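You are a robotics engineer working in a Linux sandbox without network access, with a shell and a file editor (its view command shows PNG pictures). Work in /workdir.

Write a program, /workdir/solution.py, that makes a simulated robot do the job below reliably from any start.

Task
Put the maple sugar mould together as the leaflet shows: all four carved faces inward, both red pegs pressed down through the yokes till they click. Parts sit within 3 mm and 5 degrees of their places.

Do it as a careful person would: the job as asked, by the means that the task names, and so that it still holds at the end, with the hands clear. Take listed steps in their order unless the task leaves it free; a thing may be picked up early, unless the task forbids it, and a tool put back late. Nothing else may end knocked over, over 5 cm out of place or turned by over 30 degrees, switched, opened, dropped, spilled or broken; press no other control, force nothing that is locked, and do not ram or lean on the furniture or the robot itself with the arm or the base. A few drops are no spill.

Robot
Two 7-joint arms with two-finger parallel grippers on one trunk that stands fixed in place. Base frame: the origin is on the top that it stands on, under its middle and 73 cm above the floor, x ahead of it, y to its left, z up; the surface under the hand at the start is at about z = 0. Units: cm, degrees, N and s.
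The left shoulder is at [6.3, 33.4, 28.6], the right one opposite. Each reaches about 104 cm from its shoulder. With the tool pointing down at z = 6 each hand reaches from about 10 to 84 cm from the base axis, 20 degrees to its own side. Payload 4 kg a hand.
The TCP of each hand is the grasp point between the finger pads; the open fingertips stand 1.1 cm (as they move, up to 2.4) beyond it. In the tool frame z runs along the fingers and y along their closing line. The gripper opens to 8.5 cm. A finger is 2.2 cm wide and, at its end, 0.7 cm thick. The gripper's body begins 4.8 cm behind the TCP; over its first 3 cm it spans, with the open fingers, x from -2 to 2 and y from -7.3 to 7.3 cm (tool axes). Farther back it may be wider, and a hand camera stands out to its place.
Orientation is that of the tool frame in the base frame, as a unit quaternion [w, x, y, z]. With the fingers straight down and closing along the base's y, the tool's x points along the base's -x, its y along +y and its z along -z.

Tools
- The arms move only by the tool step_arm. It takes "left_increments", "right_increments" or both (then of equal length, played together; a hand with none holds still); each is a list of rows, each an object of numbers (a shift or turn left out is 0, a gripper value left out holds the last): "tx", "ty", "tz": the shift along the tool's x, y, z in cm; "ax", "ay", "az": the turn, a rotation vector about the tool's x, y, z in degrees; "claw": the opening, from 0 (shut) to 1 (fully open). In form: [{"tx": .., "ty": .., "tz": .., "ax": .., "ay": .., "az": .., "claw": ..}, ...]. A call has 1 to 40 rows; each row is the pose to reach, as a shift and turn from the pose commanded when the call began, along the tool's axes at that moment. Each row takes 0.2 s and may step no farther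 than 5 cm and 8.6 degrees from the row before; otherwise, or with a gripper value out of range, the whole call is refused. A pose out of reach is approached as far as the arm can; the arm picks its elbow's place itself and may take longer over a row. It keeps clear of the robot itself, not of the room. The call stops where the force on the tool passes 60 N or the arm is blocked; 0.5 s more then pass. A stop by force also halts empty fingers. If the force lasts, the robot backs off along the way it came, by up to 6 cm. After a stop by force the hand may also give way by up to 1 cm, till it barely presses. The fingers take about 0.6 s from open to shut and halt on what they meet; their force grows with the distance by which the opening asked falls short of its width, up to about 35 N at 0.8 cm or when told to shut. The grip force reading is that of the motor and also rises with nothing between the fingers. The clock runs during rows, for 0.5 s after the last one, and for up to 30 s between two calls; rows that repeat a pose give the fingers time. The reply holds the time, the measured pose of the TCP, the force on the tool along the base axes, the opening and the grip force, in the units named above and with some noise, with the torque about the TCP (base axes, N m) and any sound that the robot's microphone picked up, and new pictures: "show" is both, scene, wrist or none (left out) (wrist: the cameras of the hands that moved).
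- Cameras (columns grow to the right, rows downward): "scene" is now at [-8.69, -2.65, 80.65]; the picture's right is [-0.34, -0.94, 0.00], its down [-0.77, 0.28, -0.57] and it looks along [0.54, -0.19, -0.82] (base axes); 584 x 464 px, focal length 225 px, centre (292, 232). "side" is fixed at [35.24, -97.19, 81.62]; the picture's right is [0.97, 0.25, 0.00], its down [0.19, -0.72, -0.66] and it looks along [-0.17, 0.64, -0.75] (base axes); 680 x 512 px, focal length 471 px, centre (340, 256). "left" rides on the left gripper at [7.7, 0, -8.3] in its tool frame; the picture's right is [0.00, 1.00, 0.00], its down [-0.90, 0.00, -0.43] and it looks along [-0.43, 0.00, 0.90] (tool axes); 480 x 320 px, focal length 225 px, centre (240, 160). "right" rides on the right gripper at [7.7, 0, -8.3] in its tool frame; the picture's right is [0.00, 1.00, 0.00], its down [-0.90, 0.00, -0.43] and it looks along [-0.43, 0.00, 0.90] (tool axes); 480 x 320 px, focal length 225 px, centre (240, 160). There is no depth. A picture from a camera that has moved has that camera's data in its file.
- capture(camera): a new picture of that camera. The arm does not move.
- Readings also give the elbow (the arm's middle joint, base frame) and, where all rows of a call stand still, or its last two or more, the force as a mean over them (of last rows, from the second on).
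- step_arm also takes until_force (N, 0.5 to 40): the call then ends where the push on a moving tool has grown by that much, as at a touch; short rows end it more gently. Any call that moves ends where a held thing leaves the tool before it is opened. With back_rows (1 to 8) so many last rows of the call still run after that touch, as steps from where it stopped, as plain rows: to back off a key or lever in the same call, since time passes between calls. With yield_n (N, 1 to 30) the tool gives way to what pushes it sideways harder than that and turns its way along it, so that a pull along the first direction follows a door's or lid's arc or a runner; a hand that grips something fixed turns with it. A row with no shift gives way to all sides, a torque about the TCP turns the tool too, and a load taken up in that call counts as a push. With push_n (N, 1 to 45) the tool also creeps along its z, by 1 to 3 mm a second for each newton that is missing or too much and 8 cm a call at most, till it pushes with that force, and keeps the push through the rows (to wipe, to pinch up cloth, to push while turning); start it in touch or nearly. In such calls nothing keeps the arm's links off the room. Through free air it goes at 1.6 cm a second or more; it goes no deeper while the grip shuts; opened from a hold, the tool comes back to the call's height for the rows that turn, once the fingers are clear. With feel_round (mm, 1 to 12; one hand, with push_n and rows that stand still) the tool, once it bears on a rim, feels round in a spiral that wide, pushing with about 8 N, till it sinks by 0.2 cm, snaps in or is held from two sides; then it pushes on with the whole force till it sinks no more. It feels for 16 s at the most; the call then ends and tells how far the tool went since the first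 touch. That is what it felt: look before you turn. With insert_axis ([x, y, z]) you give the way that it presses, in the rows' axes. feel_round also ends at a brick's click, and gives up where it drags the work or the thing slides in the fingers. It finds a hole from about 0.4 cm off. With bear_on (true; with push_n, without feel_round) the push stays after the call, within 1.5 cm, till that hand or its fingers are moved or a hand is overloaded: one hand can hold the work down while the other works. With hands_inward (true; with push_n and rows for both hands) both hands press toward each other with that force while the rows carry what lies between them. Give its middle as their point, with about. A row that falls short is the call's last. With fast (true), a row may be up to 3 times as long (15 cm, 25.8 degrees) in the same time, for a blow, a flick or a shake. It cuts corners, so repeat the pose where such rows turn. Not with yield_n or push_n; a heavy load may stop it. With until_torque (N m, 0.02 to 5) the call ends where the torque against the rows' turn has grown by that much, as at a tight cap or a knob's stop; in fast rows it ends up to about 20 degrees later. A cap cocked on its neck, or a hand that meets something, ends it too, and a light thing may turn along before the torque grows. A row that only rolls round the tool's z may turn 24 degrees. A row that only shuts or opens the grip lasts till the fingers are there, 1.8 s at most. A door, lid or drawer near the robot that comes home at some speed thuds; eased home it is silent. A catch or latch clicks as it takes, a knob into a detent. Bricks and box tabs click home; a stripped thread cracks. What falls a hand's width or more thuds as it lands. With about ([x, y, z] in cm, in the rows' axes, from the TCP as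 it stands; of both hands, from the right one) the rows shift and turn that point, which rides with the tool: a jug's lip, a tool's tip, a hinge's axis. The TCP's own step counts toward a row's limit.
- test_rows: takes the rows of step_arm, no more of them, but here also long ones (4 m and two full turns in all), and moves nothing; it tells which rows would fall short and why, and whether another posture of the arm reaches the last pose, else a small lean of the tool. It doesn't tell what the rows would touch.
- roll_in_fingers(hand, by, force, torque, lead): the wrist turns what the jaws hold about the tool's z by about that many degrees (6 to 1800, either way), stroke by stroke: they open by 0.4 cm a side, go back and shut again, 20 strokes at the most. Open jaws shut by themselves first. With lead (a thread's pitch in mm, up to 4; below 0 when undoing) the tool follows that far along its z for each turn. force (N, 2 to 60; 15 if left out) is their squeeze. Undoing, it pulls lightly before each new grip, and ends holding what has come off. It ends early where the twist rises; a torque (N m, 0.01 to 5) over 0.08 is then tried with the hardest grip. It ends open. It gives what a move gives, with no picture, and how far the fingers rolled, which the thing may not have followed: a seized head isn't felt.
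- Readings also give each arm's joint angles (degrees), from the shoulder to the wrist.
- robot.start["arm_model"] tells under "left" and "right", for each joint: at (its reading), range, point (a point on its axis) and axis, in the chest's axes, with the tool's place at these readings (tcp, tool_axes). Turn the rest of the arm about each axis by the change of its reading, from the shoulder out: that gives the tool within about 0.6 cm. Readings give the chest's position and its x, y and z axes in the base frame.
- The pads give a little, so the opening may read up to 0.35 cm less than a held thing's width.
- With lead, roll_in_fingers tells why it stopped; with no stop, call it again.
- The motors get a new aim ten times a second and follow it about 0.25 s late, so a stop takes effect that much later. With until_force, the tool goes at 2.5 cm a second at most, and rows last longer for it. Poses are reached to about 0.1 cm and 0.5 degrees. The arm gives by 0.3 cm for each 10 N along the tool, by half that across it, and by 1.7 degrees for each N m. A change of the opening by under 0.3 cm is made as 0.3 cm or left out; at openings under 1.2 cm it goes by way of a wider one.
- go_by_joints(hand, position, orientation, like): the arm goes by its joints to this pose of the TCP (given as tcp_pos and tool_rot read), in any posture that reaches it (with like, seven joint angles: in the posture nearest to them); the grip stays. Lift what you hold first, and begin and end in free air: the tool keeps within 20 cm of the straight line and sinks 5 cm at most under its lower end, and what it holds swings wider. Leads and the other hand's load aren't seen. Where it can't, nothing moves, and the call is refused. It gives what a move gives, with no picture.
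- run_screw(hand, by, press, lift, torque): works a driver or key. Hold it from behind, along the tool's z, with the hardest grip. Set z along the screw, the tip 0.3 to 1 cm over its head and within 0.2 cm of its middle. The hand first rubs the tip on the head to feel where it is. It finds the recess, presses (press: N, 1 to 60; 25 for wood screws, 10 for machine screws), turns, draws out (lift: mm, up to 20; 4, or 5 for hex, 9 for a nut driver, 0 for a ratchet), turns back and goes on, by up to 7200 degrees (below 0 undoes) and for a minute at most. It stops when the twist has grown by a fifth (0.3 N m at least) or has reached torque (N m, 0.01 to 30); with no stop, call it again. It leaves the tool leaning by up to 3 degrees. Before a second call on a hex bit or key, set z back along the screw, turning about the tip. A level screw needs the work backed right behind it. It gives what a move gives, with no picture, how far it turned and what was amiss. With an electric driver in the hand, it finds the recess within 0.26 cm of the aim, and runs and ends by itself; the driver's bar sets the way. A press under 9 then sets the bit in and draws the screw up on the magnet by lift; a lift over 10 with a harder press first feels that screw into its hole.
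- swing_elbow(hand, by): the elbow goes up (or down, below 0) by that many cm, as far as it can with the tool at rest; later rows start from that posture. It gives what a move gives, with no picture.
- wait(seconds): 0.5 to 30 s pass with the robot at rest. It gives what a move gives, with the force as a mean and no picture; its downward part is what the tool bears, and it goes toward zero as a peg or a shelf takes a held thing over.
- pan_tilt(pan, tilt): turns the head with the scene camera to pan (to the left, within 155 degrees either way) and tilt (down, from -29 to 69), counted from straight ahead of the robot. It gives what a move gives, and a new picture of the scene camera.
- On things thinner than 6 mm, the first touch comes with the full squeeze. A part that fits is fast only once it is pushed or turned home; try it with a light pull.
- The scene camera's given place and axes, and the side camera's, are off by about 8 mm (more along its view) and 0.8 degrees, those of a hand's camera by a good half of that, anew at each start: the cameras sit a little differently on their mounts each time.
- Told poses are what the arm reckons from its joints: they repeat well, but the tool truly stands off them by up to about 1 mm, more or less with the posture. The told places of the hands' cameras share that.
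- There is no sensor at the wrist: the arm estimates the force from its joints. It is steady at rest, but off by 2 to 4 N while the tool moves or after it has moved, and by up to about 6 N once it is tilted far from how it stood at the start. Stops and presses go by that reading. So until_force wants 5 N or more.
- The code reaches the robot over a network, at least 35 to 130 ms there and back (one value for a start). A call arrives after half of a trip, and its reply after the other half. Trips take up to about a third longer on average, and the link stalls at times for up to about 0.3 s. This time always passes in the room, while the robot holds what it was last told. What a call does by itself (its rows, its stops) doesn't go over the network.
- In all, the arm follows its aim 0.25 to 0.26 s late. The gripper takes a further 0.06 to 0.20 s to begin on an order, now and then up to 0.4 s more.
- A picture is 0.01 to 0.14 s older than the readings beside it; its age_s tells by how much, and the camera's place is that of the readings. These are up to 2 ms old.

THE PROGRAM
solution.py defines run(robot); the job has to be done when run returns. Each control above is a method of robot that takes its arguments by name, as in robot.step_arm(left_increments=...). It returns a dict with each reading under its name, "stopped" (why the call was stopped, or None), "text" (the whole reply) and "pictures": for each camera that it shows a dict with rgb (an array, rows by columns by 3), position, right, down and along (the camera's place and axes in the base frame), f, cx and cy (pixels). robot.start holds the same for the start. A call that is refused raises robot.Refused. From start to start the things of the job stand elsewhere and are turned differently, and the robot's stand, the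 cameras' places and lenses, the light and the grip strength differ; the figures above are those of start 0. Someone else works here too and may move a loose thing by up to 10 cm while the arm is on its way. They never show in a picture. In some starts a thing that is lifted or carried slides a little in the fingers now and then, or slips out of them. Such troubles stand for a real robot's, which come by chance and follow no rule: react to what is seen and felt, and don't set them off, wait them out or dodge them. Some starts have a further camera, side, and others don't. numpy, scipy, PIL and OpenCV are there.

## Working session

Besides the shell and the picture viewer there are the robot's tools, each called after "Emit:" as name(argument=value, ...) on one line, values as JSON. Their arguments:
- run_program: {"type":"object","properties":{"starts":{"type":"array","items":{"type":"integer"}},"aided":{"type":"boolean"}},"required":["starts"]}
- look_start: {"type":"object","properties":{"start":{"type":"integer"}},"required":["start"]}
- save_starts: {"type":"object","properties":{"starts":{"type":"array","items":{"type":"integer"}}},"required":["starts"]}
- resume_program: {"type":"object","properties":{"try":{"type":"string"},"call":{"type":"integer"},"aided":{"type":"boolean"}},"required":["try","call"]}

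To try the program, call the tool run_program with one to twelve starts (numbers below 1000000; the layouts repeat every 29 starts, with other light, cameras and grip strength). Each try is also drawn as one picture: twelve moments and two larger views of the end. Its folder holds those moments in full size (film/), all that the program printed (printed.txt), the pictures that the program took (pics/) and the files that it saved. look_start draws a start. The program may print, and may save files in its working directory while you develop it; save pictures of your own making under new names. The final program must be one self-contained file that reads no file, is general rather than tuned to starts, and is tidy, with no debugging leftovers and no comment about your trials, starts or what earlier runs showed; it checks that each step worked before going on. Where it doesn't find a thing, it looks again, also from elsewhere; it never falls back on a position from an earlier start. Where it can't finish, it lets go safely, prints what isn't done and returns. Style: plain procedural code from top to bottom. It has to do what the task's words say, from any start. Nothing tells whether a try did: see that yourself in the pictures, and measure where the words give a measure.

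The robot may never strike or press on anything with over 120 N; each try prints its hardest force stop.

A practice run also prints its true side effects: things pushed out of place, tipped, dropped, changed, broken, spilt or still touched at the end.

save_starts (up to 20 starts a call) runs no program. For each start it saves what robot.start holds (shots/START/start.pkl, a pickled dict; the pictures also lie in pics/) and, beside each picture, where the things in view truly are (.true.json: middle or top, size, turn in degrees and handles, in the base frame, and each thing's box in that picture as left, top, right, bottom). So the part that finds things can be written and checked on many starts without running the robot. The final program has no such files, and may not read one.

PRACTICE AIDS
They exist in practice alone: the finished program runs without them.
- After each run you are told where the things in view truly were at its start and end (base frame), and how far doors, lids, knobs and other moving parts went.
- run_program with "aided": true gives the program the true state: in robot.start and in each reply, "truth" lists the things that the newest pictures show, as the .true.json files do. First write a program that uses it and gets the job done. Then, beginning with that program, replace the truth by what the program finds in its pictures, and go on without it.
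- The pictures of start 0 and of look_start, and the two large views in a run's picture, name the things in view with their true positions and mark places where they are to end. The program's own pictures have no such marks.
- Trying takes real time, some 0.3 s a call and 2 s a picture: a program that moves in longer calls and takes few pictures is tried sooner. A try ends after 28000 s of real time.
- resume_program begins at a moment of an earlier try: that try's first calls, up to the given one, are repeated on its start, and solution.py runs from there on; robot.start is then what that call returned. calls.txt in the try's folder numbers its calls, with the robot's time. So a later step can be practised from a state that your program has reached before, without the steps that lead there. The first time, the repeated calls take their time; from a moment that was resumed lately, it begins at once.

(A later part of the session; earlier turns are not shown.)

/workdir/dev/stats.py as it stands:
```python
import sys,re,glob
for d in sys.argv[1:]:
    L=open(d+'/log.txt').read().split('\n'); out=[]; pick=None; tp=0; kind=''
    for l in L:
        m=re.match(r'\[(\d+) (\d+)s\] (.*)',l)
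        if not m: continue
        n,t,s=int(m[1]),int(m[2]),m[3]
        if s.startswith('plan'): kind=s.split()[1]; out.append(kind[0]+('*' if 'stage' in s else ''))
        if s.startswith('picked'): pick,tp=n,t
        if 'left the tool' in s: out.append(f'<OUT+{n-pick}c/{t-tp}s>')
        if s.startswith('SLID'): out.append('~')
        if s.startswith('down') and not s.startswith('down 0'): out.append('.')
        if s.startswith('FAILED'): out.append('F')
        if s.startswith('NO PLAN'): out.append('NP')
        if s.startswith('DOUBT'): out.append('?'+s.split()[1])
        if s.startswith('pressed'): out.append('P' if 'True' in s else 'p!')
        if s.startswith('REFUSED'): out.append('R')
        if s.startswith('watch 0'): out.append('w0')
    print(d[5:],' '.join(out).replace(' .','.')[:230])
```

Emit:
run_program(starts=[239,240,242,268,297,248,249,250,251,252,253,254])

```text
start 239: the program ran to its end; ended at 980 s after 387 calls; force stops 0; side effects: none; picture: runs/028_start239/film.png
truly, at the start (base frame, cm): mould base middle [18.1, 10.1, 1.1], turned -165.0 degrees; mould side middle [21.3, 46.7, 3.3], turned -114.0 degrees; mould end middle [21.7, -13.8, 3.9], turned -83.0 degrees; notched yoke middle [9.3, -9.8, 1.5], turned -97.0 degrees; mould side middle [30.2, 36.5, 3.3], turned -91.0 degrees; mould end middle [20.6, -21.7, 3.9], turned -63.0 degrees; notched yoke middle [35.8, -35.2, 1.5], turned 47.0 degrees; locking peg middle [33.9, -22.0, 5.3], turned 56.0 degrees; locking peg middle [31.1, -26.1, 5.3], turned 56.0 degrees; water pitcher middle [46.2, 7.9, 9.5], turned 120.0 degrees; plastic tumbler middle [46.0, -19.0, 5.3], turned 90.0 degrees; plastic tumbler middle [49.0, -28.0, 5.3], turned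 90.0 degrees; plastic tumbler middle [49.0, -10.0, 5.3], turned 90.0 degrees; peg block middle [32.5, -24.1, 1.6], turned -124.0 degrees; leaflet middle [45.3, 43.7, 13.3], turned -86.0 degrees
truly, at the end (base frame, cm): mould base middle [18.2, 10.2, 1.1], turned -166.0 degrees; mould side middle [19.1, 6.9, 4.7], turned -166.0 degrees; mould end middle [23.1, 11.4, 6.1], turned -76.0 degrees; notched yoke middle [25.6, 12.0, 7.5], turned -166.0 degrees; mould side middle [17.4, 13.5, 4.7], turned 14.0 degrees; mould end middle [13.4, 8.9, 6.1], turned 104.0 degrees; notched yoke middle [11.0, 8.3, 7.5], turned -166.0 degrees; locking peg middle [10.9, 8.3, 6.1], turned 15.0 degrees; locking peg middle [25.6, 12.1, 6.1], turned 14.0 degrees; leaflet middle [45.3, 43.7, 13.3], turned -86.0 degrees; plastic tumbler middle [49.0, -28.0, 5.3], turned 90.0 degrees; peg block middle [32.5, -24.1, 1.6], turned -124.0 degrees
The mould is together.

start 240: the program ran to its end; ended at 2024 s after 720 calls; force stops 0; side effects: none; picture: runs/028_start240/film.png
truly, at the start (base frame, cm): mould base middle [15.7, 10.6, 1.1], turned -87.0 degrees; mould side middle [21.9, 34.3, 3.3], turned -75.0 degrees; mould end middle [23.3, -20.6, 3.9], turned -113.0 degrees; notched yoke middle [18.6, -12.7, 1.5], turned -106.0 degrees; mould side middle [36.5, 30.4, 3.3], turned -59.0 degrees; mould end middle [27.9, -27.7, 3.9], turned -90.0 degrees; notched yoke middle [36.5, -20.8, 1.5], turned -144.0 degrees; locking peg middle [36.7, -30.9, 5.3], turned 74.0 degrees; locking peg middle [35.3, -35.7, 5.3], turned 74.0 degrees; water pitcher middle [51.2, -2.1, 9.5], turned 120.0 degrees; plastic tumbler middle [51.0, -29.0, 5.3], turned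 90.0 degrees; plastic tumbler middle [54.0, -20.0, 5.3], turned 90.0 degrees; plastic tumbler middle [54.0, -38.0, 5.3], turned 90.0 degrees; leaflet middle [55.5, 34.8, 13.3], turned -86.0 degrees; peg block middle [36.0, -33.3, 1.6], turned -106.0 degrees
truly, at the end (base frame, cm): mould base middle [15.7, 10.7, 1.1], turned -88.0 degrees; mould side middle [12.2, 10.6, 4.7], turned 92.0 degrees; mould end middle [15.4, 15.7, 6.1], turned 2.0 degrees; notched yoke middle [16.0, 3.2, 7.5], turned -88.0 degrees; mould side middle [19.0, 10.8, 4.7], turned -88.0 degrees; mould end middle [15.8, 5.7, 6.1], turned -178.0 degrees; notched yoke middle [15.3, 18.2, 7.5], turned 92.0 degrees; locking peg middle [16.0, 3.2, 6.1], turned -88.0 degrees; locking peg middle [15.3, 18.1, 6.1], turned 66.0 degrees; peg block middle [36.0, -33.3, 1.6], turned -105.0 degrees; leaflet middle [55.5, 34.8, 13.3], turned -86.0 degrees; plastic tumbler middle [54.0, -38.0, 5.3], turned 90.0 degrees; plastic tumbler middle [51.0, -29.0, 5.3], turned 90.0 degrees
truly, parts that move: cubby 11 door turns from 0 (shut) to 95 (open) degrees: 0 at the start, 0 to 0 on the way, 0 at the end
The mould is together.

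start 242: the program ran to its end; ended at 1236 s after 455 calls; force stops 0; side effects: none; picture: runs/028_start242/film.png
truly, at the start (base frame, cm): mould base middle [22.5, 17.7, 1.1], turned -166.0 degrees; mould side middle [23.6, 40.9, 3.3], turned -90.0 degrees; mould end middle [12.2, -17.6, 3.9], turned -122.0 degrees; notched yoke middle [19.4, -6.0, 1.5], turned 89.0 degrees; mould side middle [33.3, 40.8, 3.3], turned -122.0 degrees; mould end middle [16.3, -25.3, 3.9], turned -65.0 degrees; notched yoke middle [21.1, -44.9, 1.5], turned -128.0 degrees; locking peg middle [33.9, -23.4, 5.3], turned 90.0 degrees; locking peg middle [33.9, -28.4, 5.3], turned 90.0 degrees; water pitcher middle [51.2, 2.9, 9.5], turned 120.0 degrees; plastic tumbler middle [51.0, -24.0, 5.3], turned 90.0 degrees; plastic tumbler middle [54.0, -33.0, 5.3], turned 90.0 degrees; plastic tumbler middle [54.0, -15.0, 5.3], turned 90.0 degrees; peg block middle [33.9, -25.9, 1.6], turned -90.0 degrees; leaflet middle [54.7, 39.5, 13.3], turned -97.0 degrees
truly, at the end (base frame, cm): mould base middle [22.5, 17.7, 1.1], turned -167.0 degrees; mould side middle [21.8, 21.0, 4.7], turned 13.0 degrees; mould end middle [27.4, 18.8, 6.1], turned -77.0 degrees; notched yoke middle [29.8, 19.4, 7.5], turned 13.0 degrees; mould side middle [23.3, 14.4, 4.7], turned -167.0 degrees; mould end middle [17.7, 16.5, 6.1], turned 103.0 degrees; notched yoke middle [15.3, 15.9, 7.5], turned -167.0 degrees; locking peg middle [29.8, 19.4, 6.1], turned 23.0 degrees; locking peg middle [15.3, 15.9, 6.1], turned 103.0 degrees; leaflet middle [54.7, 39.5, 13.3], turned -97.0 degrees; peg block middle [33.9, -25.9, 1.6], turned -91.0 degrees; plastic tumbler middle [54.0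, -33.0, 5.3], turned 90.0 degrees; plastic tumbler middle [51.0, -24.0, 5.3], turned 90.0 degrees
truly, parts that move: cubby 11 door turns from 0 (shut) to 95 (open) degrees: 0 at the start, 0 to 0 on the way, 0 at the end
The mould is together.

start 268: the program ran to its end; ended at 945 s after 373 calls; force stops 0; side effects: none; picture: runs/028_start268/film.png
truly, at the start (base frame, cm): mould base middle [18.1, 10.1, 1.1], turned -165.0 degrees; mould side middle [21.3, 46.7, 3.3], turned -114.0 degrees; mould end middle [21.7, -13.8, 3.9], turned -83.0 degrees; notched yoke middle [9.3, -9.8, 1.5], turned -97.0 degrees; mould side middle [30.2, 36.5, 3.3], turned -91.0 degrees; mould end middle [20.6, -21.7, 3.9], turned -63.0 degrees; notched yoke middle [35.8, -35.2, 1.5], turned 47.0 degrees; locking peg middle [33.9, -22.0, 5.3], turned 56.0 degrees; locking peg middle [31.1, -26.1, 5.3], turned 56.0 degrees; water pitcher middle [46.2, 7.9, 9.5], turned 120.0 degrees; plastic tumbler middle [49.0, -28.0, 5.3], turned 90.0 degrees; plastic tumbler middle [46.0, -19.0, 5.3], turned 90.0 degrees; plastic tumbler middle [49.0, -10.0, 5.3], turned 90.0 degrees; peg block middle [32.5, -24.1, 1.6], turned -124.0 degrees; leaflet middle [45.3, 43.7, 13.3], turned -86.0 degrees
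truly, at the end (base frame, cm): mould base middle [18.1, 10.2, 1.1], turned -165.0 degrees; mould side middle [19.0, 6.8, 4.7], turned -165.0 degrees; mould end middle [13.3, 8.8, 6.1], turned 105.0 degrees; notched yoke middle [25.5, 12.0, 7.5], turned -165.0 degrees; mould side middle [17.3, 13.4, 4.7], turned 15.0 degrees; mould end middle [23.0, 11.3, 6.1], turned -75.0 degrees; notched yoke middle [10.9, 8.2, 7.5], turned -165.0 degrees; locking peg middle [10.9, 8.2, 6.1], turned 14.0 degrees; locking peg middle [25.5, 12.0, 6.1], turned 15.0 degrees; leaflet middle [45.3, 43.7, 13.3], turned -86.0 degrees; plastic tumbler middle [49.0, -28.0, 5.3], turned 90.0 degrees; peg block middle [32.5, -24.1, 1.6], turned -124.0 degrees
The mould is together.

start 297: the program ran to its end; ended at 934 s after 380 calls; force stops 0; side effects: none; picture: runs/028_start297/film.png
truly, at the start (base frame, cm): mould base middle [18.1, 10.1, 1.1], turned -165.0 degrees; mould side middle [21.3, 46.7, 3.3], turned -114.0 degrees; mould end middle [21.7, -13.8, 3.9], turned -83.0 degrees; notched yoke middle [9.3, -9.9, 1.5], turned -97.0 degrees; mould side middle [30.3, 36.5, 3.3], turned -91.0 degrees; mould end middle [20.6, -21.7, 3.9], turned -63.0 degrees; notched yoke middle [35.8, -35.2, 1.5], turned 47.0 degrees; locking peg middle [33.9, -22.0, 5.3], turned 56.0 degrees; locking peg middle [31.0, -26.2, 5.3], turned 56.0 degrees; plastic tumbler middle [49.0, -28.0, 5.3], turned 90.0 degrees; plastic tumbler middle [46.0, -19.0, 5.3], turned 90.0 degrees; water pitcher middle [46.2, 7.9, 9.5], turned 120.0 degrees; plastic tumbler middle [49.0, -10.0, 5.3], turned 90.0 degrees; peg block middle [32.4, -24.1, 1.6], turned -124.0 degrees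; leaflet middle [45.3, 43.6, 13.3], turned -86.0 degrees
truly, at the end (base frame, cm): mould base middle [18.3, 10.1, 1.1], turned -166.0 degrees; mould side middle [19.2, 6.8, 4.7], turned -166.0 degrees; mould end middle [23.2, 11.3, 6.1], turned -76.0 degrees; notched yoke middle [25.6, 11.9, 7.5], turned -166.0 degrees; mould side middle [17.5, 13.4, 4.7], turned 14.0 degrees; mould end middle [13.5, 8.8, 6.1], turned 104.0 degrees; notched yoke middle [11.1, 8.2, 7.5], turned -166.0 degrees; locking peg middle [11.1, 8.2, 6.1], turned 15.0 degrees; locking peg middle [25.6, 12.0, 6.1], turned -5.0 degrees; leaflet middle [45.3, 43.6, 13.3], turned -86.0 degrees; plastic tumbler middle [49.0, -28.0, 5.3], turned 90.0 degrees; peg block middle [32.4, -24.1, 1.6], turned -124.0 degrees
The mould is together.

start 248: the program ran to its end; ended at 2372 s after 798 calls; force stops 0; side effects: none; picture: runs/028_start248/film.png
truly, at the start (base frame, cm): mould base middle [20.5, 24.3, 1.1], turned -107.0 degrees; mould side middle [13.4, 49.7, 3.3], turned -61.0 degrees; mould end middle [11.4, 1.8, 3.9], turned -107.0 degrees; notched yoke middle [12.2, -12.7, 1.5], turned 159.0 degrees; mould side middle [27.1, 51.0, 3.3], turned -104.0 degrees; mould end middle [20.0, -13.8, 3.9], turned -104.0 degrees; notched yoke middle [20.5, 6.0, 1.5], turned -118.0 degrees; locking peg middle [27.5, -16.3, 5.3], turned 123.0 degrees; locking peg middle [30.3, -20.4, 5.3], turned 123.0 degrees; leaflet middle [44.6, 47.8, 13.3], turned -90.0 degrees; water pitcher middle [41.2, 12.9, 9.5], turned 120.0 degrees; plastic tumbler middle [44.0, -5.0, 5.3], turned 90.0 degrees; plastic tumbler middle [41.0, -14.0, 5.3], turned 90.0 degrees; peg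 block middle [28.9, -18.3, 1.6], turned -57.0 degrees; plastic tumbler middle [44.0, -23.0, 5.3], turned 90.0 degrees
truly, at the end (base frame, cm): mould base middle [20.6, 24.5, 1.1], turned -107.0 degrees; mould side middle [23.8, 23.5, 4.7], turned -107.0 degrees; mould end middle [19.1, 19.7, 6.1], turned 163.0 degrees; notched yoke middle [18.4, 17.3, 7.5], turned 73.0 degrees; mould side middle [17.3, 25.5, 4.7], turned 73.0 degrees; mould end middle [22.1, 29.3, 6.1], turned -17.0 degrees; notched yoke middle [22.7, 31.6, 7.5], turned -107.0 degrees; locking peg middle [22.8, 31.6, 6.1], turned 63.0 degrees; locking peg middle [18.4, 17.2, 6.1], turned -106.0 degrees; leaflet middle [44.6, 47.8, 13.3], turned -90.0 degrees; plastic tumbler middle [44.0, -23.0, 5.3], turned 90.0 degrees
The mould is together.

start 249: the program ran to its end; ended at 955 s after 368 calls; force stops 0; side effects: none; picture: runs/028_start249/film.png
truly, at the start (base frame, cm): mould base middle [30.2, 20.6, 1.1], turned 104.0 degrees; mould side middle [20.5, 44.8, 3.3], turned -61.0 degrees; mould end middle [26.4, -1.1, 3.9], turned -124.0 degrees; notched yoke middle [16.8, 23.2, 1.5], turned 155.0 degrees; mould side middle [38.9, 43.7, 3.3], turned -113.0 degrees; mould end middle [21.0, -21.5, 3.9], turned -122.0 degrees; notched yoke middle [3.9, 12.7, 1.5], turned -88.0 degrees; locking peg middle [32.0, -21.7, 5.3], turned 127.0 degrees; locking peg middle [35.0, -25.7, 5.3], turned 127.0 degrees; leaflet middle [55.6, 48.4, 13.3], turned -91.0 degrees; plastic tumbler middle [54.0, -5.0, 5.3], turned 90.0 degrees; water pitcher middle [51.2, 12.9, 9.5], turned 120.0 degrees; plastic tumbler middle [51.0, -14.0, 5.3], turned 90.0 degrees;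 peg block middle [33.5, -23.7, 1.6], turned -53.0 degrees; plastic tumbler middle [54.0, -23.0, 5.3], turned 90.0 degrees
truly, at the end (base frame, cm): mould base middle [30.2, 20.6, 1.1], turned 104.0 degrees; mould side middle [26.8, 19.7, 4.7], turned 104.0 degrees; mould end middle [29.0, 25.4, 6.1], turned 14.0 degrees; notched yoke middle [31.9, 13.2, 7.5], turned 104.0 degrees; mould side middle [33.4, 21.3, 4.7], turned -76.0 degrees; mould end middle [31.3, 15.7, 6.1], turned -166.0 degrees; notched yoke middle [28.4, 27.8, 7.5], turned -76.0 degrees; locking peg middle [28.4, 27.7, 6.1], turned 103.0 degrees; locking peg middle [31.9, 13.2, 6.1], turned 105.0 degrees; leaflet middle [55.6, 48.4, 13.3], turned -91.0 degrees; peg block middle [33.5, -23.7, 1.6], turned -52.0 degrees
The mould is together.

start 250: the program ran to its end; ended at 1194 s after 456 calls; force stops 0; side effects: none; picture: runs/028_start250/film.png
truly, at the start (base frame, cm): mould base middle [26.1, 25.0, 1.1], turned 165.0 degrees; mould side middle [24.4, 50.1, 3.3], turned -86.0 degrees; mould end middle [17.4, -2.6, 3.9], turned -104.0 degrees; notched yoke middle [34.1, 11.0, 1.5], turned -102.0 degrees; mould side middle [33.2, 45.3, 3.3], turned -100.0 degrees; mould end middle [30.9, -18.7, 3.9], turned -86.0 degrees; notched yoke middle [22.0, -20.9, 1.5], turned 121.0 degrees; locking peg middle [41.1, -14.9, 5.3], turned 66.0 degrees; locking peg middle [39.0, -19.4, 5.3], turned 66.0 degrees; leaflet middle [50.4, 48.0, 13.3], turned -89.0 degrees; water pitcher middle [51.2, 12.9, 9.5], turned 120.0 degrees; plastic tumbler middle [54.0, -5.0, 5.3], turned 90.0 degrees; plastic tumbler middle [51.0, -14.0, 5.3], turned 90.0 degrees; peg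 block middle [40.0, -17.2, 1.6], turned -114.0 degrees; plastic tumbler middle [54.0, -23.0, 5.3], turned 90.0 degrees
truly, at the end (base frame, cm): mould base middle [26.3, 25.0, 1.1], turned 165.0 degrees; mould side middle [25.4, 21.6, 4.7], turned 165.0 degrees; mould end middle [31.1, 23.6, 6.1], turned -105.0 degrees; notched yoke middle [19.0, 26.8, 7.5], turned -15.0 degrees; mould side middle [27.2, 28.2, 4.7], turned -15.0 degrees; mould end middle [21.4, 26.2, 6.1], turned 75.0 degrees; notched yoke middle [33.6, 22.9, 7.5], turned -15.0 degrees; locking peg middle [33.5, 23.0, 6.1], turned 165.0 degrees; locking peg middle [19.0, 26.8, 6.1], turned -15.0 degrees; leaflet middle [50.4, 48.0, 13.3], turned -89.0 degrees
The mould is together.

start 251: the program ran to its end; ended at 927 s after 385 calls; force stops 0; side effects: none; picture: runs/028_start251/film.png
truly, at the start (base frame, cm): mould base middle [19.0, 11.1, 1.1], turned 73.0 degrees; mould side middle [20.4, 40.7, 3.3], turned -109.0 degrees; mould end middle [12.5, -11.8, 3.9], turned -106.0 degrees; notched yoke middle [20.2, -24.6, 1.5], turned 111.0 degrees; mould side middle [31.7, 31.2, 3.3], turned -97.0 degrees; mould end middle [27.1, -16.0, 3.9], turned -129.0 degrees; notched yoke middle [31.0, -29.3, 1.5], turned 167.0 degrees; locking peg middle [42.5, -21.4, 5.3], turned 91.0 degrees; locking peg middle [42.5, -26.4, 5.3], turned 91.0 degrees; plastic tumbler middle [51.0, -24.0, 5.3], turned 90.0 degrees; plastic tumbler middle [54.0, -33.0, 5.3], turned 90.0 degrees; water pitcher middle [51.2, 2.9, 9.5], turned 120.0 degrees; peg block middle [42.5, -23.9, 1.6], turned -89.0 degrees; plastic tumbler middle [54.0, -15.0, 5.3], turned 90.0 degrees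; leaflet middle [47.5, 40.5, 13.3], turned -94.0 degrees
truly, at the end (base frame, cm): mould base middle [19.0, 11.0, 1.1], turned 73.0 degrees; mould side middle [15.8, 11.9, 4.7], turned 73.0 degrees; mould end middle [17.6, 6.2, 6.1], turned 163.0 degrees; notched yoke middle [21.2, 18.1, 7.5], turned 73.0 degrees; mould side middle [22.3, 9.9, 4.7], turned -107.0 degrees; mould end middle [20.5, 15.7, 6.1], turned -17.0 degrees; notched yoke middle [16.8, 3.7, 7.5], turned 73.0 degrees; locking peg middle [21.2, 18.0, 6.1], turned -108.0 degrees; locking peg middle [16.8, 3.8, 6.1], turned -108.0 degrees; leaflet middle [47.5, 40.5, 13.3], turned -94.0 degrees; plastic tumbler middle [54.0, -33.0, 5.3], turned 90.0 degrees; peg block middle [42.6, -23.9, 1.6], turned -89.0 degrees
The mould is together.

start 252: the program ran to its end; ended at 1342 s after 500 calls; force stops 0; side effects: none; picture: runs/028_start252/film.png
truly, at the start (base frame, cm): mould base middle [15.2, -3.5, 1.1], turned 94.0 degrees; mould side middle [20.7, 19.4, 3.3], turned -104.0 degrees; mould end middle [28.2, -35.0, 3.9], turned -115.0 degrees; notched yoke middle [30.7, -57.9, 1.5], turned -49.0 degrees; mould side middle [33.9, 21.0, 3.3], turned -76.0 degrees; mould end middle [13.0, -48.3, 3.9], turned -79.0 degrees; notched yoke middle [25.9, -22.3, 1.5], turned -2.0 degrees; locking peg middle [32.6, -43.5, 5.3], turned 98.0 degrees; locking peg middle [33.4, -48.4, 5.3], turned 98.0 degrees; plastic tumbler middle [54.0, -53.0, 5.3], turned 90.0 degrees; water pitcher middle [51.2, -17.1, 9.5], turned 120.0 degrees; plastic tumbler middle [51.0, -44.0, 5.3], turned 90.0 degrees; peg block middle [33.0, -45.9, 1.6], turned -82.0 degrees; leaflet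 middle [48.7, 19.8, 13.3], turned -90.0 degrees; plastic tumbler middle [54.0, -35.0, 5.3], turned 90.0 degrees
truly, at the end (base frame, cm): mould base middle [15.2, -3.5, 1.1], turned 94.0 degrees; mould side middle [18.6, -3.2, 4.7], turned -86.0 degrees; mould end middle [15.6, -8.5, 6.1], turned -176.0 degrees; notched yoke middle [14.7, 4.1, 7.5], turned 94.0 degrees; mould side middle [11.9, -3.7, 4.7], turned 94.0 degrees; mould end middle [14.9, 1.5, 6.1], turned 4.0 degrees; notched yoke middle [15.8, -10.9, 7.5], turned 94.0 degrees; locking peg middle [14.7, 4.0, 6.1], turned 113.0 degrees; locking peg middle [15.8, -10.9, 6.1], turned 93.0 degrees; cubby 11 door middle [17.9, 77.1, 37.8], turned to 0.0 degrees (shut 0.0, open 95.0); cubby 12 door middle [47.9, 77.1, 37.8], turned to 0.0 degrees (shut 0.0, open 95.0); peg block middle [33.0, -45.9, 1.6], turned -81.0 degrees; plastic tumbler middle [51.0, -44.0, 5.3], turned 90.0 degrees; plastic tumbler middle [54.0, -53.0, 5.3], turned 90.0 degrees; plastic tumbler middle [54.0, -35.0, 5.3], turned 90.0 degrees; leaflet middle [48.7, 19.8, 13.3], turned -90.0 degrees
truly, parts that move: cubby 12 door turns from 0 (shut) to 95 (open) degrees: 0 at the start, 0 to 0 on the way, 0 at the end; cubby 11 door turns from 0 (shut) to 95 (open) degrees: 0 at the start, 0 to 0 on the way, 0 at the end
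The mould is together.

start 253: the program ran to its end; ended at 984 s after 373 calls; force stops 0; side effects: none; picture: runs/028_start253/film.png
truly, at the start (base frame, cm): mould base middle [24.4, 21.9, 1.1], turned 174.0 degrees; mould side middle [27.1, 41.2, 3.3], turned -82.0 degrees; mould end middle [27.7, 4.8, 3.9], turned -77.0 degrees; notched yoke middle [17.0, 0.3, 1.5], turned -74.0 degrees; mould side middle [34.8, 43.1, 3.3], turned -102.0 degrees; mould end middle [11.8, -13.6, 3.9], turned -77.0 degrees; notched yoke middle [16.5, -20.3, 1.5], turned -173.0 degrees; locking peg middle [31.9, -24.0, 5.3], turned 81.0 degrees; locking peg middle [31.2, -28.9, 5.3], turned 81.0 degrees; leaflet middle [56.4, 50.0, 13.3], turned -92.0 degrees; water pitcher middle [51.2, 12.9, 9.5], turned 120.0 degrees; plastic tumbler middle [51.0, -14.0, 5.3], turned 90.0 degrees; plastic tumbler middle [54.0, -5.0, 5.3], turned 90.0 degrees; plastic tumbler middle [54.0, -23.0, 5.3], turned 90.0 degrees; peg block middle [31.6, -26.5, 1.6], turned -99.0 degrees
truly, at the end (base frame, cm): mould base middle [24.5, 22.0, 1.1], turned 173.0 degrees; mould side middle [24.9, 25.3, 4.7], turned -7.0 degrees; mould end middle [19.5, 22.5, 6.1], turned 83.0 degrees; notched yoke middle [17.1, 22.7, 7.5], turned 173.0 degrees; mould side middle [24.1, 18.5, 4.7], turned 173.0 degrees; mould end middle [29.4, 21.3, 6.1], turned -97.0 degrees; notched yoke middle [32.0, 21.0, 7.5], turned 173.0 degrees; locking peg middle [17.1, 22.8, 6.1], turned 173.0 degrees; locking peg middle [31.9, 21.0, 6.1], turned 174.0 degrees; leaflet middle [56.4, 50.0, 13.3], turned -92.0 degrees; peg block middle [31.5, -26.5, 1.6], turned -98.0 degrees
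The mould is together.

start 254: the program ran to its end; ended at 1894 s after 649 calls; force stops 0; side effects: none; picture: runs/028_start254/film.png
truly, at the start (base frame, cm): mould base middle [27.9, 13.8, 1.1], turned -176.0 degrees; mould side middle [16.7, 36.4, 3.3], turned -113.0 degrees; mould end middle [26.4, -15.6, 3.9], turned -58.0 degrees; notched yoke middle [32.7, -35.0, 1.5], turned -4.0 degrees; mould side middle [36.8, 36.7, 3.3], turned -100.0 degrees; mould end middle [17.5, -26.9, 3.9], turned -79.0 degrees; notched yoke middle [16.0, 1.3, 1.5], turned -96.0 degrees; locking peg middle [37.1, -18.7, 5.3], turned 89.0 degrees; locking peg middle [37.0, -23.7, 5.3], turned 89.0 degrees; plastic tumbler middle [54.0, -15.0, 5.3], turned 90.0 degrees; plastic tumbler middle [51.0, -24.0, 5.3], turned 90.0 degrees; water pitcher middle [51.2, 2.9, 9.5], turned 120.0 degrees; peg block middle [37.1, -21.2, 1.6], turned -91.0 degrees; plastic tumbler middle [54.0, -33.0, 5.3], turned 90.0 degrees; leaflet middle [52.8, 41.2, 13.3], turned -90.0 degrees
truly, at the end (base frame, cm): mould base middle [27.9, 13.7, 1.1], turned -176.0 degrees; mould side middle [28.1, 10.3, 4.7], turned -176.0 degrees; mould end middle [32.9, 14.0, 6.1], turned -86.0 degrees; notched yoke middle [35.3, 14.1, 7.5], turned 4.0 degrees; mould side middle [27.7, 17.1, 4.7], turned 4.0 degrees; mould end middle [22.9, 13.4, 6.1], turned 94.0 degrees; notched yoke middle [20.4, 13.2, 7.5], turned -176.0 degrees; locking peg middle [35.3, 14.1, 6.1], turned 2.0 degrees; locking peg middle [20.4, 13.2, 6.1], turned 4.0 degrees; leaflet middle [52.8, 41.2, 13.3], turned -90.0 degrees; plastic tumbler middle [54.0, -33.0, 5.3], turned 90.0 degrees; peg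 block middle [37.1, -21.2, 1.6], turned -91.0 degrees; plastic tumbler middle [51.0, -24.0, 5.3], turned 90.0 degrees
The mould is together.
```

```bash
cd /workdir; OMP_NUM_THREADS=1 python3 dev/stats.py runs/028*; grep -E "SLID|FAILED|DOUBT|BASE MOVED|PUSH|NO PLAN|thud" runs/028*/log.txt | cut -c6-190
```

```text
028_start239 s s e ~ e ~ y y ~ p ~ P p P
028_start240 s s e e ~ y y ~. p P p <OUT+1c/2s> F p <OUT+4c/8s> F p* p <OUT+4c/13s> F p* ~ ?peg F p ~ P
028_start242 s ~ ~ s e ~ e ~ y ~ y p ?peg F p ~ P p P
028_start248 s R R R <OUT+11c/34s> F s* F s* F s* ~ s ~ s* <OUT+2c/4s> F s* ~ s ~ e e ~ y y ~ p ?peg F p R R ~ ~ ~ P p ~ P
028_start249 s s e e ~ y y p P p P
028_start250 s s ~ e ~ e <OUT+4c/7s> F e ~ ~ y ~ ~. y p P p P
028_start251 s s ~. e e y y p P p P
028_start252 s ~ <OUT+8c/17s> F s <OUT+4c/10s> F s e ~ e ~ y y ~ p P p P
028_start253 s s e e y y p P p P
028_start254 s s ~ e <OUT+3c/7s> F F e* e ~ e y <OUT+4c/7s> F y ~. y p P p P
028_start268 s s e e y y p P p P
028_start297 s ~ s e e ~ y y ?yoke ~ ~ p P p P
028_start239/log.txt:[166 454s] SLID [ 0.123  0.023 -0.147 -0.026 -0.303 -0.049] 0.635 0.635 178.200 1 0.202
028_start239/log.txt:[200 523s] SLID [ 0.154  0.016 -0.115 -0.046  0.08  -0.055] 0.705 0.705 228.000 1 0.205
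028_start239/log.txt:[268 675s] SLID [ 0.105 -0.002 -0.2    0.014  0.888  0.012] 0.722 0.722 207.200 1 0.254
028_start239/log.txt:[300 759s] SLID [ 0.072 -0.001 -0.159 -0.024  0.318  0.   ] 0.660 0.660 148.100 1 0.206
028_start240/log.txt:[176 462s] SLID [ 0.387  0.008  0.821  0.009 -1.198 -0.034] 0.775 0.427 164.500 85 0.956
028_start240/log.txt:[260 646s] SLID [-0.299 -0.012  0.15   0.003  8.239  0.067] 0.787 0.236 221.700 85 1.479
028_start240/log.txt:[330 822s] FAILED
028_start240/log.txt:[399 1047s] SOUND heard: thud
028_start240/log.txt:[399 1047s] FAILED
028_start240/log.txt:[498 1343s] SOUND heard: thud, thud
028_start240/log.txt:[498 1343s] FAILED
028_start240/log.txt:[579 1606s] SLID [-0.117  0.001  0.202 -0.    -0.356 -0.063] 0.589 0.589 93.400 1 0.251
028_start240/log.txt:[585 1620s] DOUBT peg 0.283 107.700
028_start240/log.txt:[585 1620s] FAILED
028_start240/log.txt:[672 1875s] SLID [-0.038  0.01   0.024 -0.012  1.516 -0.059] 0.757 0.757 153.200 1 0.250
028_start242/log.txt:[90 306s] SLID [-0.125  0.011  0.153 -0.099  3.961  0.088] 0.817 0.577 650.700 85 1.067
028_start242/log.txt:[101 321s] SLID [-0.018 -0.017 -0.016 -0.003  0.93   0.168] 0.833 0.833 519.800 1 0.217
028_start242/log.txt:[161 452s] SLID [ 0.166  0.011 -0.168  0.009 -0.927 -0.009] 0.590 0.590 225.900 85 0.260
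028_start242/log.txt:[200 533s] SLID [ 0.16  -0.    -0.102 -0.025 -0.606  0.009] 0.684 0.684 169.500 1 0.200
028_start242/log.txt:[235 625s] SLID [ 0.04   0.017 -0.051 -0.007  0.707  0.064] 0.694 0.694 219.000 1 0.205
028_start242/log.txt:[289 742s] DOUBT peg 0.286 63.200
028_start242/log.txt:[289 742s] FAILED
028_start242/log.txt:[366 994s] SLID [ 0.17  -0.005 -0.165  0.016 -0.424  0.   ] 0.685 0.685 153.500 1 0.237
028_start248/log.txt:[83 296s] SOUND heard: thud
028_start248/log.txt:[83 296s] FAILED
028_start248/log.txt:[161 572s] FAILED
028_start248/log.txt:[187 658s] FAILED
028_start248/log.txt:[278 955s] SLID [-0.208 -0.007  0.169  0.036  4.439 -0.12 ] 0.844 0.528 428.700 85 1.203
028_start248/log.txt:[324 1073s] SLID [ 0.082  0.01  -0.068  0.006 -0.876 -0.025] 0.860 0.860 266.400 1 0.254
028_start248/log.txt:[344 1122s] FAILED
028_start248/log.txt:[430 1376s] SLID [-0.155 -0.014  0.371  0.02  -0.627  0.024] 0.807 0.807 398.200 1 0.531
028_start248/log.txt:[456 1479s] SLID [ 0.074  0.016  0.196 -0.02  -2.398  0.052] 0.822 0.822 468.900 1 0.746
028_start248/log.txt:[529 1645s] SLID [-0.12   0.002  0.363  0.003  3.134  0.038] 0.729 0.729 143.900 1 0.682
028_start248/log.txt:[613 1824s] SLID [-0.059  0.007  0.062 -0.009  1.735  0.157] 0.746 0.746 212.100 1 0.280
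028_start248/log.txt:[625 1876s] DOUBT peg 0.433 64.300
028_start248/log.txt:[625 1876s] FAILED
028_start248/log.txt:[701 2129s] SLID [ 0.132  0.021 -0.166 -0.014 -0.304  0.005] 0.779 0.779 134.500 1 0.212
028_start248/log.txt:[704 2132s] SLID [-0.138  0.021  0.198 -0.024  1.005  0.005] 0.752 0.752 133.700 1 0.241
028_start248/log.txt:[707 2136s] SLID [ 0.128  0.022 -0.181 -0.027 -1.059  0.004] 0.708 0.708 129.900 1 0.221
028_start248/log.txt:[754 2256s] SLID [-0.269 -0.004  0.571 -0.002  1.152 -0.003] 0.633 0.633 132.000 1 0.640
028_start249/log.txt:[174 504s] SLID [ 0.15  -0.006 -0.172  0.013 -0.614 -0.051] 0.776 0.776 223.000 1 0.246
028_start250/log.txt:[111 328s] SLID [ 0.177  0.016  0.569  0.014 -0.029 -0.1  ] 0.858 0.483 442.300 85 0.602
028_start250/log.txt:[142 391s] SLID [ 0.187  0.006  0.496  0.017 -1.001 -0.01 ] 0.673 0.673 232.400 1 0.571
028_start250/log.txt:[171 441s] SOUND heard: thud
028_start250/log.txt:[171 441s] FAILED
028_start250/log.txt:[240 660s] SLID [-0.007 -0.002  1.416  0.001 -0.48   0.037] 0.640 0.404 204.500 85 1.442
028_start250/log.txt:[243 664s] SLID [ 0.085 -0.007  0.202  0.017 -1.407  0.059] 0.557 0.557 230.000 85 0.288
028_start250/log.txt:[274 742s] SLID [ 0.128 -0.016 -0.045  0.008 -2.142 -0.024] 0.769 0.769 306.200 1 0.382
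028_start250/log.txt:[285 756s] SLID [-0.257 -0.005  0.112 -0.009  6.933 -0.058] 0.701 0.297 241.800 85 1.259
028_start251/log.txt:[123 348s] SLID [-0.068 -0.007 -0.067  0.014  1.311  0.09 ] 0.786 0.786 442.900 1 0.321
028_start252/log.txt:[83 264s] SLID [-0.022 -0.011  0.196  0.011 -0.081  0.03 ] 0.819 0.819 534.800 1 0.212
028_start252/log.txt:[84 268s] FAILED
028_start252/log.txt:[161 515s] SOUND heard: thud
028_start252/log.txt:[161 515s] FAILED
028_start252/log.txt:[271 831s] SLID [ 0.737 -0.03   2.297  0.026 -1.376 -0.026] 0.618 0.265 87.300 304 2.473
028_start252/log.txt:[305 899s] SLID [ 0.303 -0.014 -0.01  -0.004 -1.355 -0.054] 0.676 0.676 159.600 1 0.322
028_start252/log.txt:[382 1044s] SLID [-0.129  0.016 -0.022 -0.007  3.133 -0.013] 0.676 0.676 138.800 1 0.600
028_start254/log.txt:[125 361s] SLID [ 0.133 -0.     0.155 -0.012  0.452  0.026] 0.774 0.774 318.800 1 0.269
028_start254/log.txt:[142 404s] SOUND heard: thud
028_start254/log.txt:[142 404s] FAILED
028_start254/log.txt:[207 626s] PUSH left [ 44.877  -5.527   3.797 166.298  -0.     68.883] [-9.9  0.   0. ] True
028_start254/log.txt:[219 672s] FAILED
028_start254/log.txt:[333 1052s] SLID [ 0.158 -0.    -0.158  0.004 -0.541  0.05 ] 0.669 0.669 223.000 1 0.236
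028_start254/log.txt:[401 1203s] FAILED
028_start254/log.txt:[490 1478s] SLID [-0.296 -0.013  0.187  0.     8.137 -0.053] 0.752 0.308 231.900 85 1.427
028_start297/log.txt:[83 294s] SLID [0.048 0.007 0.231 0.03  0.023 0.017] 0.709 0.709 474.000 1 0.240
028_start297/log.txt:[190 504s] SLID [ 0.133  0.025 -0.15  -0.009 -0.848 -0.025] 0.654 0.654 222.000 1 0.227
028_start297/log.txt:[245 628s] DOUBT yoke 0.530 126.200
028_start297/log.txt:[255 651s] SLID [-0.088 -0.032 -0.181  0.01   3.732  0.047] 0.791 0.791 227.200 1 0.554
028_start297/log.txt:[258 654s] SLID [-0.102 -0.038  0.001  0.014  3.198  0.059] 0.751 0.751 209.000 1 0.626
```

```bash
cd /workdir; awk -F'[][ ]' '$2>=300 && $2<=680' runs/028_start240/log.txt | grep -vE "miss|found (side|end|yoke|block)|around|mould|seated" | cut -c1-200 | head -90
```

```text
[301 750s] held [-0.048 -0.011 -0.005  0.012  0.036  0.   ] 0.656 0.656 149.800 1 0.049
[302 753s] last [ 0.027  0.001 -0.013  0.125  0.037 -0.456]
[306 762s] down 0 [ 0.151 -0.048  0.121 -0.07  -0.023  0.36 ] 0.123 [ 0.6 -0.3  8.9]
[318 789s] STOP step_arm stopped in row 14 (right hand): the force on the tool changed by as much as was asked; the commanded pose now lies on th
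[318 789s] touch 0.657 [1.2 0.8 1.1]
[319 795s] STOP step_arm stopped in row 25 (right hand): the force on the tool changed by as much as was asked; the commanded pose now lies on th
[319 795s] SOUND heard: snap
[319 795s] pressed 0.047 [0.7 0.7 3.8] True
[324 812s] refit peg [  35.341  -35.661    0.598   -0.004   -0.008 -105.521] 0.384 41.600
[326 816s] refit peg [  35.347  -35.64     0.598   -0.004   -0.009 -105.521] 0.690 66.000
[328 818s] refit peg [  35.368  -35.632    0.598   -0.004   -0.009 -105.521] 0.708 94.400
[329 820s] picked [ 0.05  -0.016 -0.075  0.084 -0.227 -0.203] 2.000
[330 822s] STOP step_arm stopped in row 7 (right hand): the held thing left the tool; the commanded pose is now the measured one
[330 822s] FAILED
[366 931s] found peg [15.869  3.319  9.988] [ 15.877   3.32    1.29    0.041   0.128 -87.863] 0.000
[366 931s] found peg [ 35.184 -35.809   9.367] [  35.324  -35.644    0.599   -0.004   -0.012 -105.312] 0.000
[385 999s] found peg [15.877  3.296 10.013] [ 15.889   3.32    1.29    0.05    0.129 -87.873] 0.000
[385 999s] found peg [ 35.184 -35.809   9.367] [  35.324  -35.647    0.599   -0.004   -0.016 -105.311] 0.000
[390 1031s] refit peg [ 35.28  -35.737   0.599  -0.015   0.008 104.689] 0.653 40.700
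[392 1035s] refit peg [ 35.292 -35.735   0.599  -0.015   0.007 104.689] 0.584 66.900
[394 1037s] refit peg [ 35.292 -35.717   0.599  -0.016   0.006 104.689] 0.530 92.600
[395 1039s] picked [-0.033 -0.035 -0.014 -0.005 -0.156  0.003] 2.000
[399 1047s] STOP go_by_joints stopped (right hand): the held thing left the tool; the commanded pose is now the measured one
[399 1047s] SOUND heard: thud
[399 1047s] FAILED
[435 1157s] found peg [44.08  -4.994  1.739] [ 39.396 -12.033   0.489 -41.061  78.52   44.208] 0.748
[435 1157s] found peg [15.865  3.3    9.987] [ 15.879   3.323   1.292   0.046   0.136 -87.825] 0.000
[462 1235s] found peg [15.874  3.306  9.982] [ 15.882   3.322   1.294   0.061   0.126 -87.883] 0.000
[462 1235s] found peg [44.194 -5.     1.504] [ 39.485 -12.077   0.384 -41.086  77.648  44.861] 0.721
[462 1235s] plan peg left 77.474 [-2.046  0.     2.     0.    90.     0.   ] stage [ 15.265 -18.      0.389   0.     85.5     0.   ]
[468 1275s] refit peg [ 39.466 -12.065   0.384 -41.135  77.63   44.915] 0.816 110.400
[470 1279s] refit peg [ 39.454 -12.075   0.383 -40.961  77.694  44.725] 0.815 106.000
[472 1281s] refit peg [ 39.461 -12.127   0.383 -40.927  77.706  44.688] 0.733 120.200
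[473 1283s] picked [ 0.012  0.04   0.032 -0.382  0.187  0.26 ] 0.780
[476 1289s] watch 26 86.617
[479 1296s] held [ 0.024 -0.005  0.057  0.001 -0.948  0.002] 0.606 0.606 107.600 1 0.089
[481 1305s] put down -0.049
[485 1310s] refit peg [ 15.354 -18.016   0.389  -0.368  85.499   0.398] 0.749 109.500
[489 1322s] refit peg [ 15.313 -17.899   0.389 121.953  -0.493 131.928] 0.778 134.900
[491 1326s] refit peg [ 15.315 -17.942   0.389 122.095  -0.191 132.081] 0.719 129.600
[493 1329s] refit peg [ 15.323 -17.975   0.388 122.142  -0.091 132.131] 0.675 134.800
[494 1330s] picked [ 0.002  0.034 -0.008  0.191 -0.157 -0.282] 1.960
[498 1343s] STOP go_by_joints stopped (left hand): the held thing left the tool; the commanded pose is now the measured one
[498 1343s] SOUND heard: thud, thud
[498 1343s] FAILED
[534 1443s] found peg [22.799 18.411  1.695] [ 22.7    27.063   0.57   65.875  65.951 -71.321] 0.811
[534 1443s] found peg [15.861  3.311  9.985] [ 15.871   3.315   1.297   0.055   0.129 -87.894] 0.000
[561 1532s] found peg [15.865  3.29  10.01 ] [ 15.875   3.313   1.294   0.053   0.13  -87.929] 0.000
[561 1532s] found peg [22.809 18.438  1.708] [ 22.671  27.072   0.521  65.424  65.982 -71.094] 0.793
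[561 1532s] plan peg right 67.492 [-2.046  0.     2.     0.    90.     0.   ] stage [ 34.368  -7.899   0.389  86.533  49.96  -93.61 ]
[566 1573s] refit peg [ 22.688  27.113   0.521  65.523  65.919 -71.202] 0.635 107.700
[568 1577s] refit peg [ 22.695  27.118   0.521  65.551  65.902 -71.232] 0.783 106.100
[570 1580s] refit peg [ 22.71   27.137   0.521  65.484  65.943 -71.16 ] 0.764 104.700
[571 1581s] picked [ 0.032 -0.007 -0.017 -0.05  -0.101  0.039] 0.780
[574 1589s] watch 12 134.831
[579 1606s] SLID [-0.117  0.001  0.202 -0.    -0.356 -0.063] 0.589 0.589 93.400 1 0.251
[581 1615s] STOP step_arm stopped in row 12 (right hand): the force on the tool changed by as much as was asked; the commanded pose now lies on th
[581 1615s] put down -0.025
[585 1620s] refit peg [ 34.358  -7.902   0.389  87.611  48.937 -94.777] 0.283 107.700
[585 1620s] DOUBT peg 0.283 107.700
[585 1620s] FAILED
[621 1724s] found peg [ 28.84  -14.507   1.515] [ 33.986  -7.588   0.368  90.264  45.571 -98.529] 0.746
[621 1724s] found peg [15.857  3.298  9.983] [ 15.869   3.319   1.296   0.05    0.138 -87.85 ] 0.000
[651 1806s] found peg [ 28.859 -14.498   1.498] [ 33.876  -7.531   0.625  91.669  46.796 -96.976] 0.723
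[651 1806s] found peg [15.869  3.31   9.992] [ 15.882   3.323   1.3     0.074   0.146 -87.889] 0.000
[657 1845s] refit peg [ 33.997  -7.635   0.625  92.005  46.454 -97.331] 0.843 106.300
[659 1849s] refit peg [ 34.01   -7.62    0.625  91.978  46.48  -97.304] 0.827 102.400
[661 1852s] refit peg [ 34.033  -7.594   0.625  91.976  46.482 -97.302] 0.887 112.600
[662 1853s] picked [-0.018  0.014  0.03   0.11   0.014 -0.02 ] 1.960
[668 1868s] watch 28 99.966
[672 1875s] SLID [-0.038  0.01   0.024 -0.012  1.516 -0.059] 0.757 0.757 153.200 1 0.250
[675 1879s] held [ 0.021  0.007 -0.043 -0.013  0.22  -0.073] 0.699 0.699 148.000 1 0.058
[678 1882s] held [ 0.04   0.006 -0.088 -0.021  0.912 -0.124] 0.649 0.649 146.300 1 0.152
[679 1885s] last [-0.09   0.061  0.007  0.455  0.21  -0.154]
```

```bash
cd /workdir; awk -F'[][ ]' '$2>=60 && $2<=440' runs/028_start248/log.txt | grep -vE "miss|found (end|yoke|block|peg)|around|mould \[|seated|carving end" | cut -c1-220 | head -90
```

```text
[67 254s] refit side [ 13.465  49.725  -0.      0.     -0.003 -60.934] 0.968 153.800
[69 258s] refit side [ 13.467  49.747  -0.001   0.002  -0.    -61.135] 0.910 209.600
[71 261s] refit side [ 13.461  49.757  -0.      0.001  -0.002 -61.153] 0.886 39.000
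[72 262s] picked [-0.086  0.052 -0.045  0.128  0.1   -0.355] 1.510
[78 281s] REFUSED go_by_joints it found no way there; nothing moved [ 27.2  12.7 -44.7 115.5  69.8   2.8 -51.9] [ 35.984  25.764 -45.759 130.526 129.683   6.441  88.926]
[79 281s] REFUSED go_by_joints it found no way there; nothing moved [ 27.2  12.7 -44.7 115.5  69.8   2.8 -51.9] [ 31.592  19.232 -45.23  123.013  99.742   4.621  18.513]
[81 285s] REFUSED go_by_joints it found no way there; nothing moved [ 30.5  15.7 -43.6 119.2  82.1   3.3 -14.3] [ 31.592  19.232 -45.23  123.013  99.742   4.621  18.513]
[83 296s] STOP go_by_joints stopped (right hand): the held thing left the tool; the commanded pose is now the measured one
[83 296s] SOUND heard: thud
[83 296s] FAILED
[120 406s] found side [((0.95), 2213, [6.9, 18.0, 2.3, 2.5, 120.1, -119.7]), ((0.91), 1670, [27.2, 51.0, 0.0, 0.0, 0.0, -104.7]), ((0.38), 3210, [23.9, 23.3, 8.3, 107.2, -144.1, 0.7])]
[149 505s] found side [((0.93), 5659, [6.9, 18.0, 2.2, 2.5, 120.1, -119.7]), ((0.9), 2674, [27.2, 51.0, 0.0, 0.0, 0.0, -104.7])]
[149 505s] carving side [0.52 0.  ] 23
[153 526s] carving side [ 1.211 -0.176] 24
[157 538s] carving side [-0.989  0.989] 0
[157 538s] plan side right 146.903 [  -0.721    1.421    3.3    -41.769  100.84  -100.84 ] stage [  34.858   -4.35    10.     110.402   29.582 -110.402]
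[161 572s] FAILED
[162 584s] carving side [ 0.989 -0.989] 0
[162 584s] plan side right 145.170 [  -0.51     0.583    3.3    -29.582  110.402 -110.402] stage [ 18.35  -27.142  10.     46.724  80.928 -46.724]
[167 604s] refit side [ 6.905 18.058  2.219 89.975 -1.939 11.491] 0.953 187.500
[169 608s] refit side [ 6.903 18.055  2.218 89.979 -1.889 11.544] 0.854 242.000
[171 611s] refit side [ 6.932 18.05   2.218 89.978 -1.926 11.508] 0.639 267.000
[172 612s] picked [-0.045  0.075 -0.005 -0.032 -0.046 -0.018] 6.590
[177 628s] watch 7 123.729
[181 633s] held [ 0.499  0.026  0.733 -0.035  1.055 -0.033] 0.421 0.194 517.500 304 1.083
[183 653s] STOP step_arm stopped in row 11 (right hand): the force on the tool changed by as much as was asked; the commanded pose now lies on th
[183 653s] put down 0.243
[187 658s] refit side [ 18.561 -27.414  10.     45.76   81.309 -45.759] 0.061 311.700
[187 658s] FAILED
[223 766s] found side [((0.92), 3934, [34.3, -34.2, 0.7, -88.3, -19.4, 19.5]), ((0.93), 1680, [27.2, 51.0, -0.0, 0.0, 0.0, -104.7]), ((0.39), 2907, [23.9, 23.2, 8.3, -144.4, -107.0, 1.6])]
[253 879s] found side [((0.93), 5285, [34.3, -34.2, 0.7, -88.3, -19.4, 19.5]), ((0.93), 2619, [27.2, 51.0, 0.0, 0.0, 0.0, -104.6])]
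[253 879s] carving side [0.706 0.   ] 23
[256 897s] carving side [ 1.167 -0.143] 24
[260 909s] carving side [-1.  1.] 0
[260 909s] plan side left 145.481 [ 2.29   1.583  3.3   87.752 23.513 23.513] stage [  34.858    4.35    10.    -110.402   29.582  110.402]
[265 926s] refit side [  34.282  -34.247    0.727   24.773 -113.392 -113.794] 0.933 262.700
[267 930s] refit side [  34.293  -34.261    0.727   24.731 -113.42  -113.821] 0.923 198.000
[269 932s] refit side [  34.293  -34.27     0.726   24.765 -113.399 -113.799] 0.874 167.000
[270 934s] picked [ 0.017  0.029 -0.047 -0.084 -0.225 -0.034] 6.590
[275 950s] watch 5 127.383
[278 955s] SLID [-0.208 -0.007  0.169  0.036  4.439 -0.12 ] 0.844 0.528 428.700 85 1.203
[280 968s] STOP step_arm stopped in row 13 (left hand): the force on the tool changed by as much as was asked; the commanded pose now lies on the
[280 968s] put down 0.003
[284 973s] refit side [  34.855    4.183   10.    -109.384   30.996  109.387] 0.690 165.000
[292 994s] carving side [0.   0.95] 2
[298 1018s] refit side [ 34.83    4.33    9.999 -23.398 -87.774 -23.401] 0.948 142.100
[300 1025s] refit side [ 34.829   4.339   9.999 -23.258 -87.799 -23.26 ] 0.920 294.900
[302 1027s] refit side [ 34.869   4.324   9.999 -23.291 -87.794 -23.294] 0.911 186.600
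[303 1028s] picked [-0.052  0.013  0.065  0.079  0.117 -0.164] 1.470
[310 1052s] watch 9 110.935
[313 1060s] held [ 0.075 -0.004 -0.027  0.031 -0.777  0.102] 0.895 0.895 367.900 1 0.200
[316 1065s] held [ 0.056  0.007 -0.008  0.026 -0.64   0.035] 0.886 0.886 379.800 1 0.151
[319 1067s] held [ 0.068  0.009 -0.017 -0.001 -0.763 -0.01 ] 0.877 0.877 367.600 1 0.183
[320 1069s] last [-0.014 -0.031 -0.051  0.114  0.299 -0.064]
[324 1073s] SLID [ 0.082  0.01  -0.068  0.006 -0.876 -0.025] 0.860 0.860 266.400 1 0.254
[324 1073s] down 0 [ 0.075  0.025  0.092 -0.04  -0.43   0.154] 0.168 [1.3 0.  1.1]
[329 1078s] plan side left 17.550 [  0.      0.      6.298   0.    180.      0.   ] stage [ 32. -30.   0.   0.   0. 150.]
[337 1111s] refit side [  27.198   50.941    0.011    0.007    0.021 -104.599] 0.946 314.500
[339 1115s] refit side [  27.199   50.956    0.011    0.007    0.02  -104.645] 0.894 310.000
[341 1117s] refit side [  27.198   50.948    0.012    0.007    0.02  -104.532] 0.847 238.400
[342 1118s] picked [ 0.036  0.032 -0.006 -0.044 -0.089 -0.068] 1.470
[344 1122s] STOP step_arm stopped in row 4 (left hand): the held thing left the tool; the commanded pose is now the measured one
[344 1122s] FAILED
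[381 1224s] found side [((0.94), 1727, [26.9, 49.9, -0.0, 0.0, 0.0, -104.9])]
[400 1281s] found side [((0.94), 2729, [26.9, 49.9, 0.0, 0.0, 0.0, -104.8])]
[406 1310s] carving side [ 1.225 -0.176] 22
[410 1322s] plan side left 54.014 [   0.       0.       6.298 -180.       0.       0.   ] stage [ 32. -30.   0.   0.   0. 150.]
[415 1338s] refit side [  26.962   49.955    0.015   -0.003    0.029 -104.866] 0.943 314.600
[417 1342s] refit side [  26.959   49.947    0.015   -0.002    0.029 -104.805] 0.905 309.800
[419 1345s] refit side [  26.965   49.949    0.015   -0.002    0.029 -104.668] 0.852 233.800
[420 1346s] picked [ 0.034  0.034  0.03   0.073 -0.064 -0.07 ] 1.470
[427 1369s] watch 27 87.800
[430 1376s] SLID [-0.155 -0.014  0.371  0.02  -0.627  0.024] 0.807 0.807 398.200 1 0.531
[432 1385s] put down 0.069
[436 1389s] refit side [ 32.073 -30.041  -0.      0.      0.    149.825] 0.948 307.800
```

```bash
cd /workdir; OMP_NUM_THREADS=1 python3 dev/see.py runs/028_start248 180 181 187 -s 1 -c 3; awk -F'[][ ]' '$2>=172 && $2<=190' runs/028_start248/log.txt | cut -c1-200; sed -n 168,186p runs/028_start248/calls.txt
```

```text
[172 612s] picked [-0.045  0.075 -0.005 -0.032 -0.046 -0.018] 6.590
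[177 628s] watch 7 123.729
[181 633s] around []
[181 633s] held [ 0.499  0.026  0.733 -0.035  1.055 -0.033] 0.421 0.194 517.500 304 1.083
[183 653s] STOP step_arm stopped in row 11 (right hand): the force on the tool changed by as much as was asked; the commanded pose now lies on th
[183 653s] put down 0.243
[187 658s] refit side [ 18.561 -27.414  10.     45.76   81.309 -45.759] 0.061 311.700
[187 658s] FAILED
168 610.6 s capture
169 612.5 s step_arm
170 614.5 s step_arm
171 616.2 s step_arm
172 617.0 s go_by_joints
173 622.5 s go_by_joints
174 627.8 s go_by_joints
175 630.9 s go_by_joints
176 633.3 s go_by_joints
177 633.4 s capture
178 633.5 s capture
179 649.8 s step_arm
180 652.6 s step_arm
181 653.7 s step_arm
182 655.3 s step_arm
183 658.0 s step_arm
184 658.0 s capture
185 658.9 s step_arm
186 661.7 s go_by_joints
```

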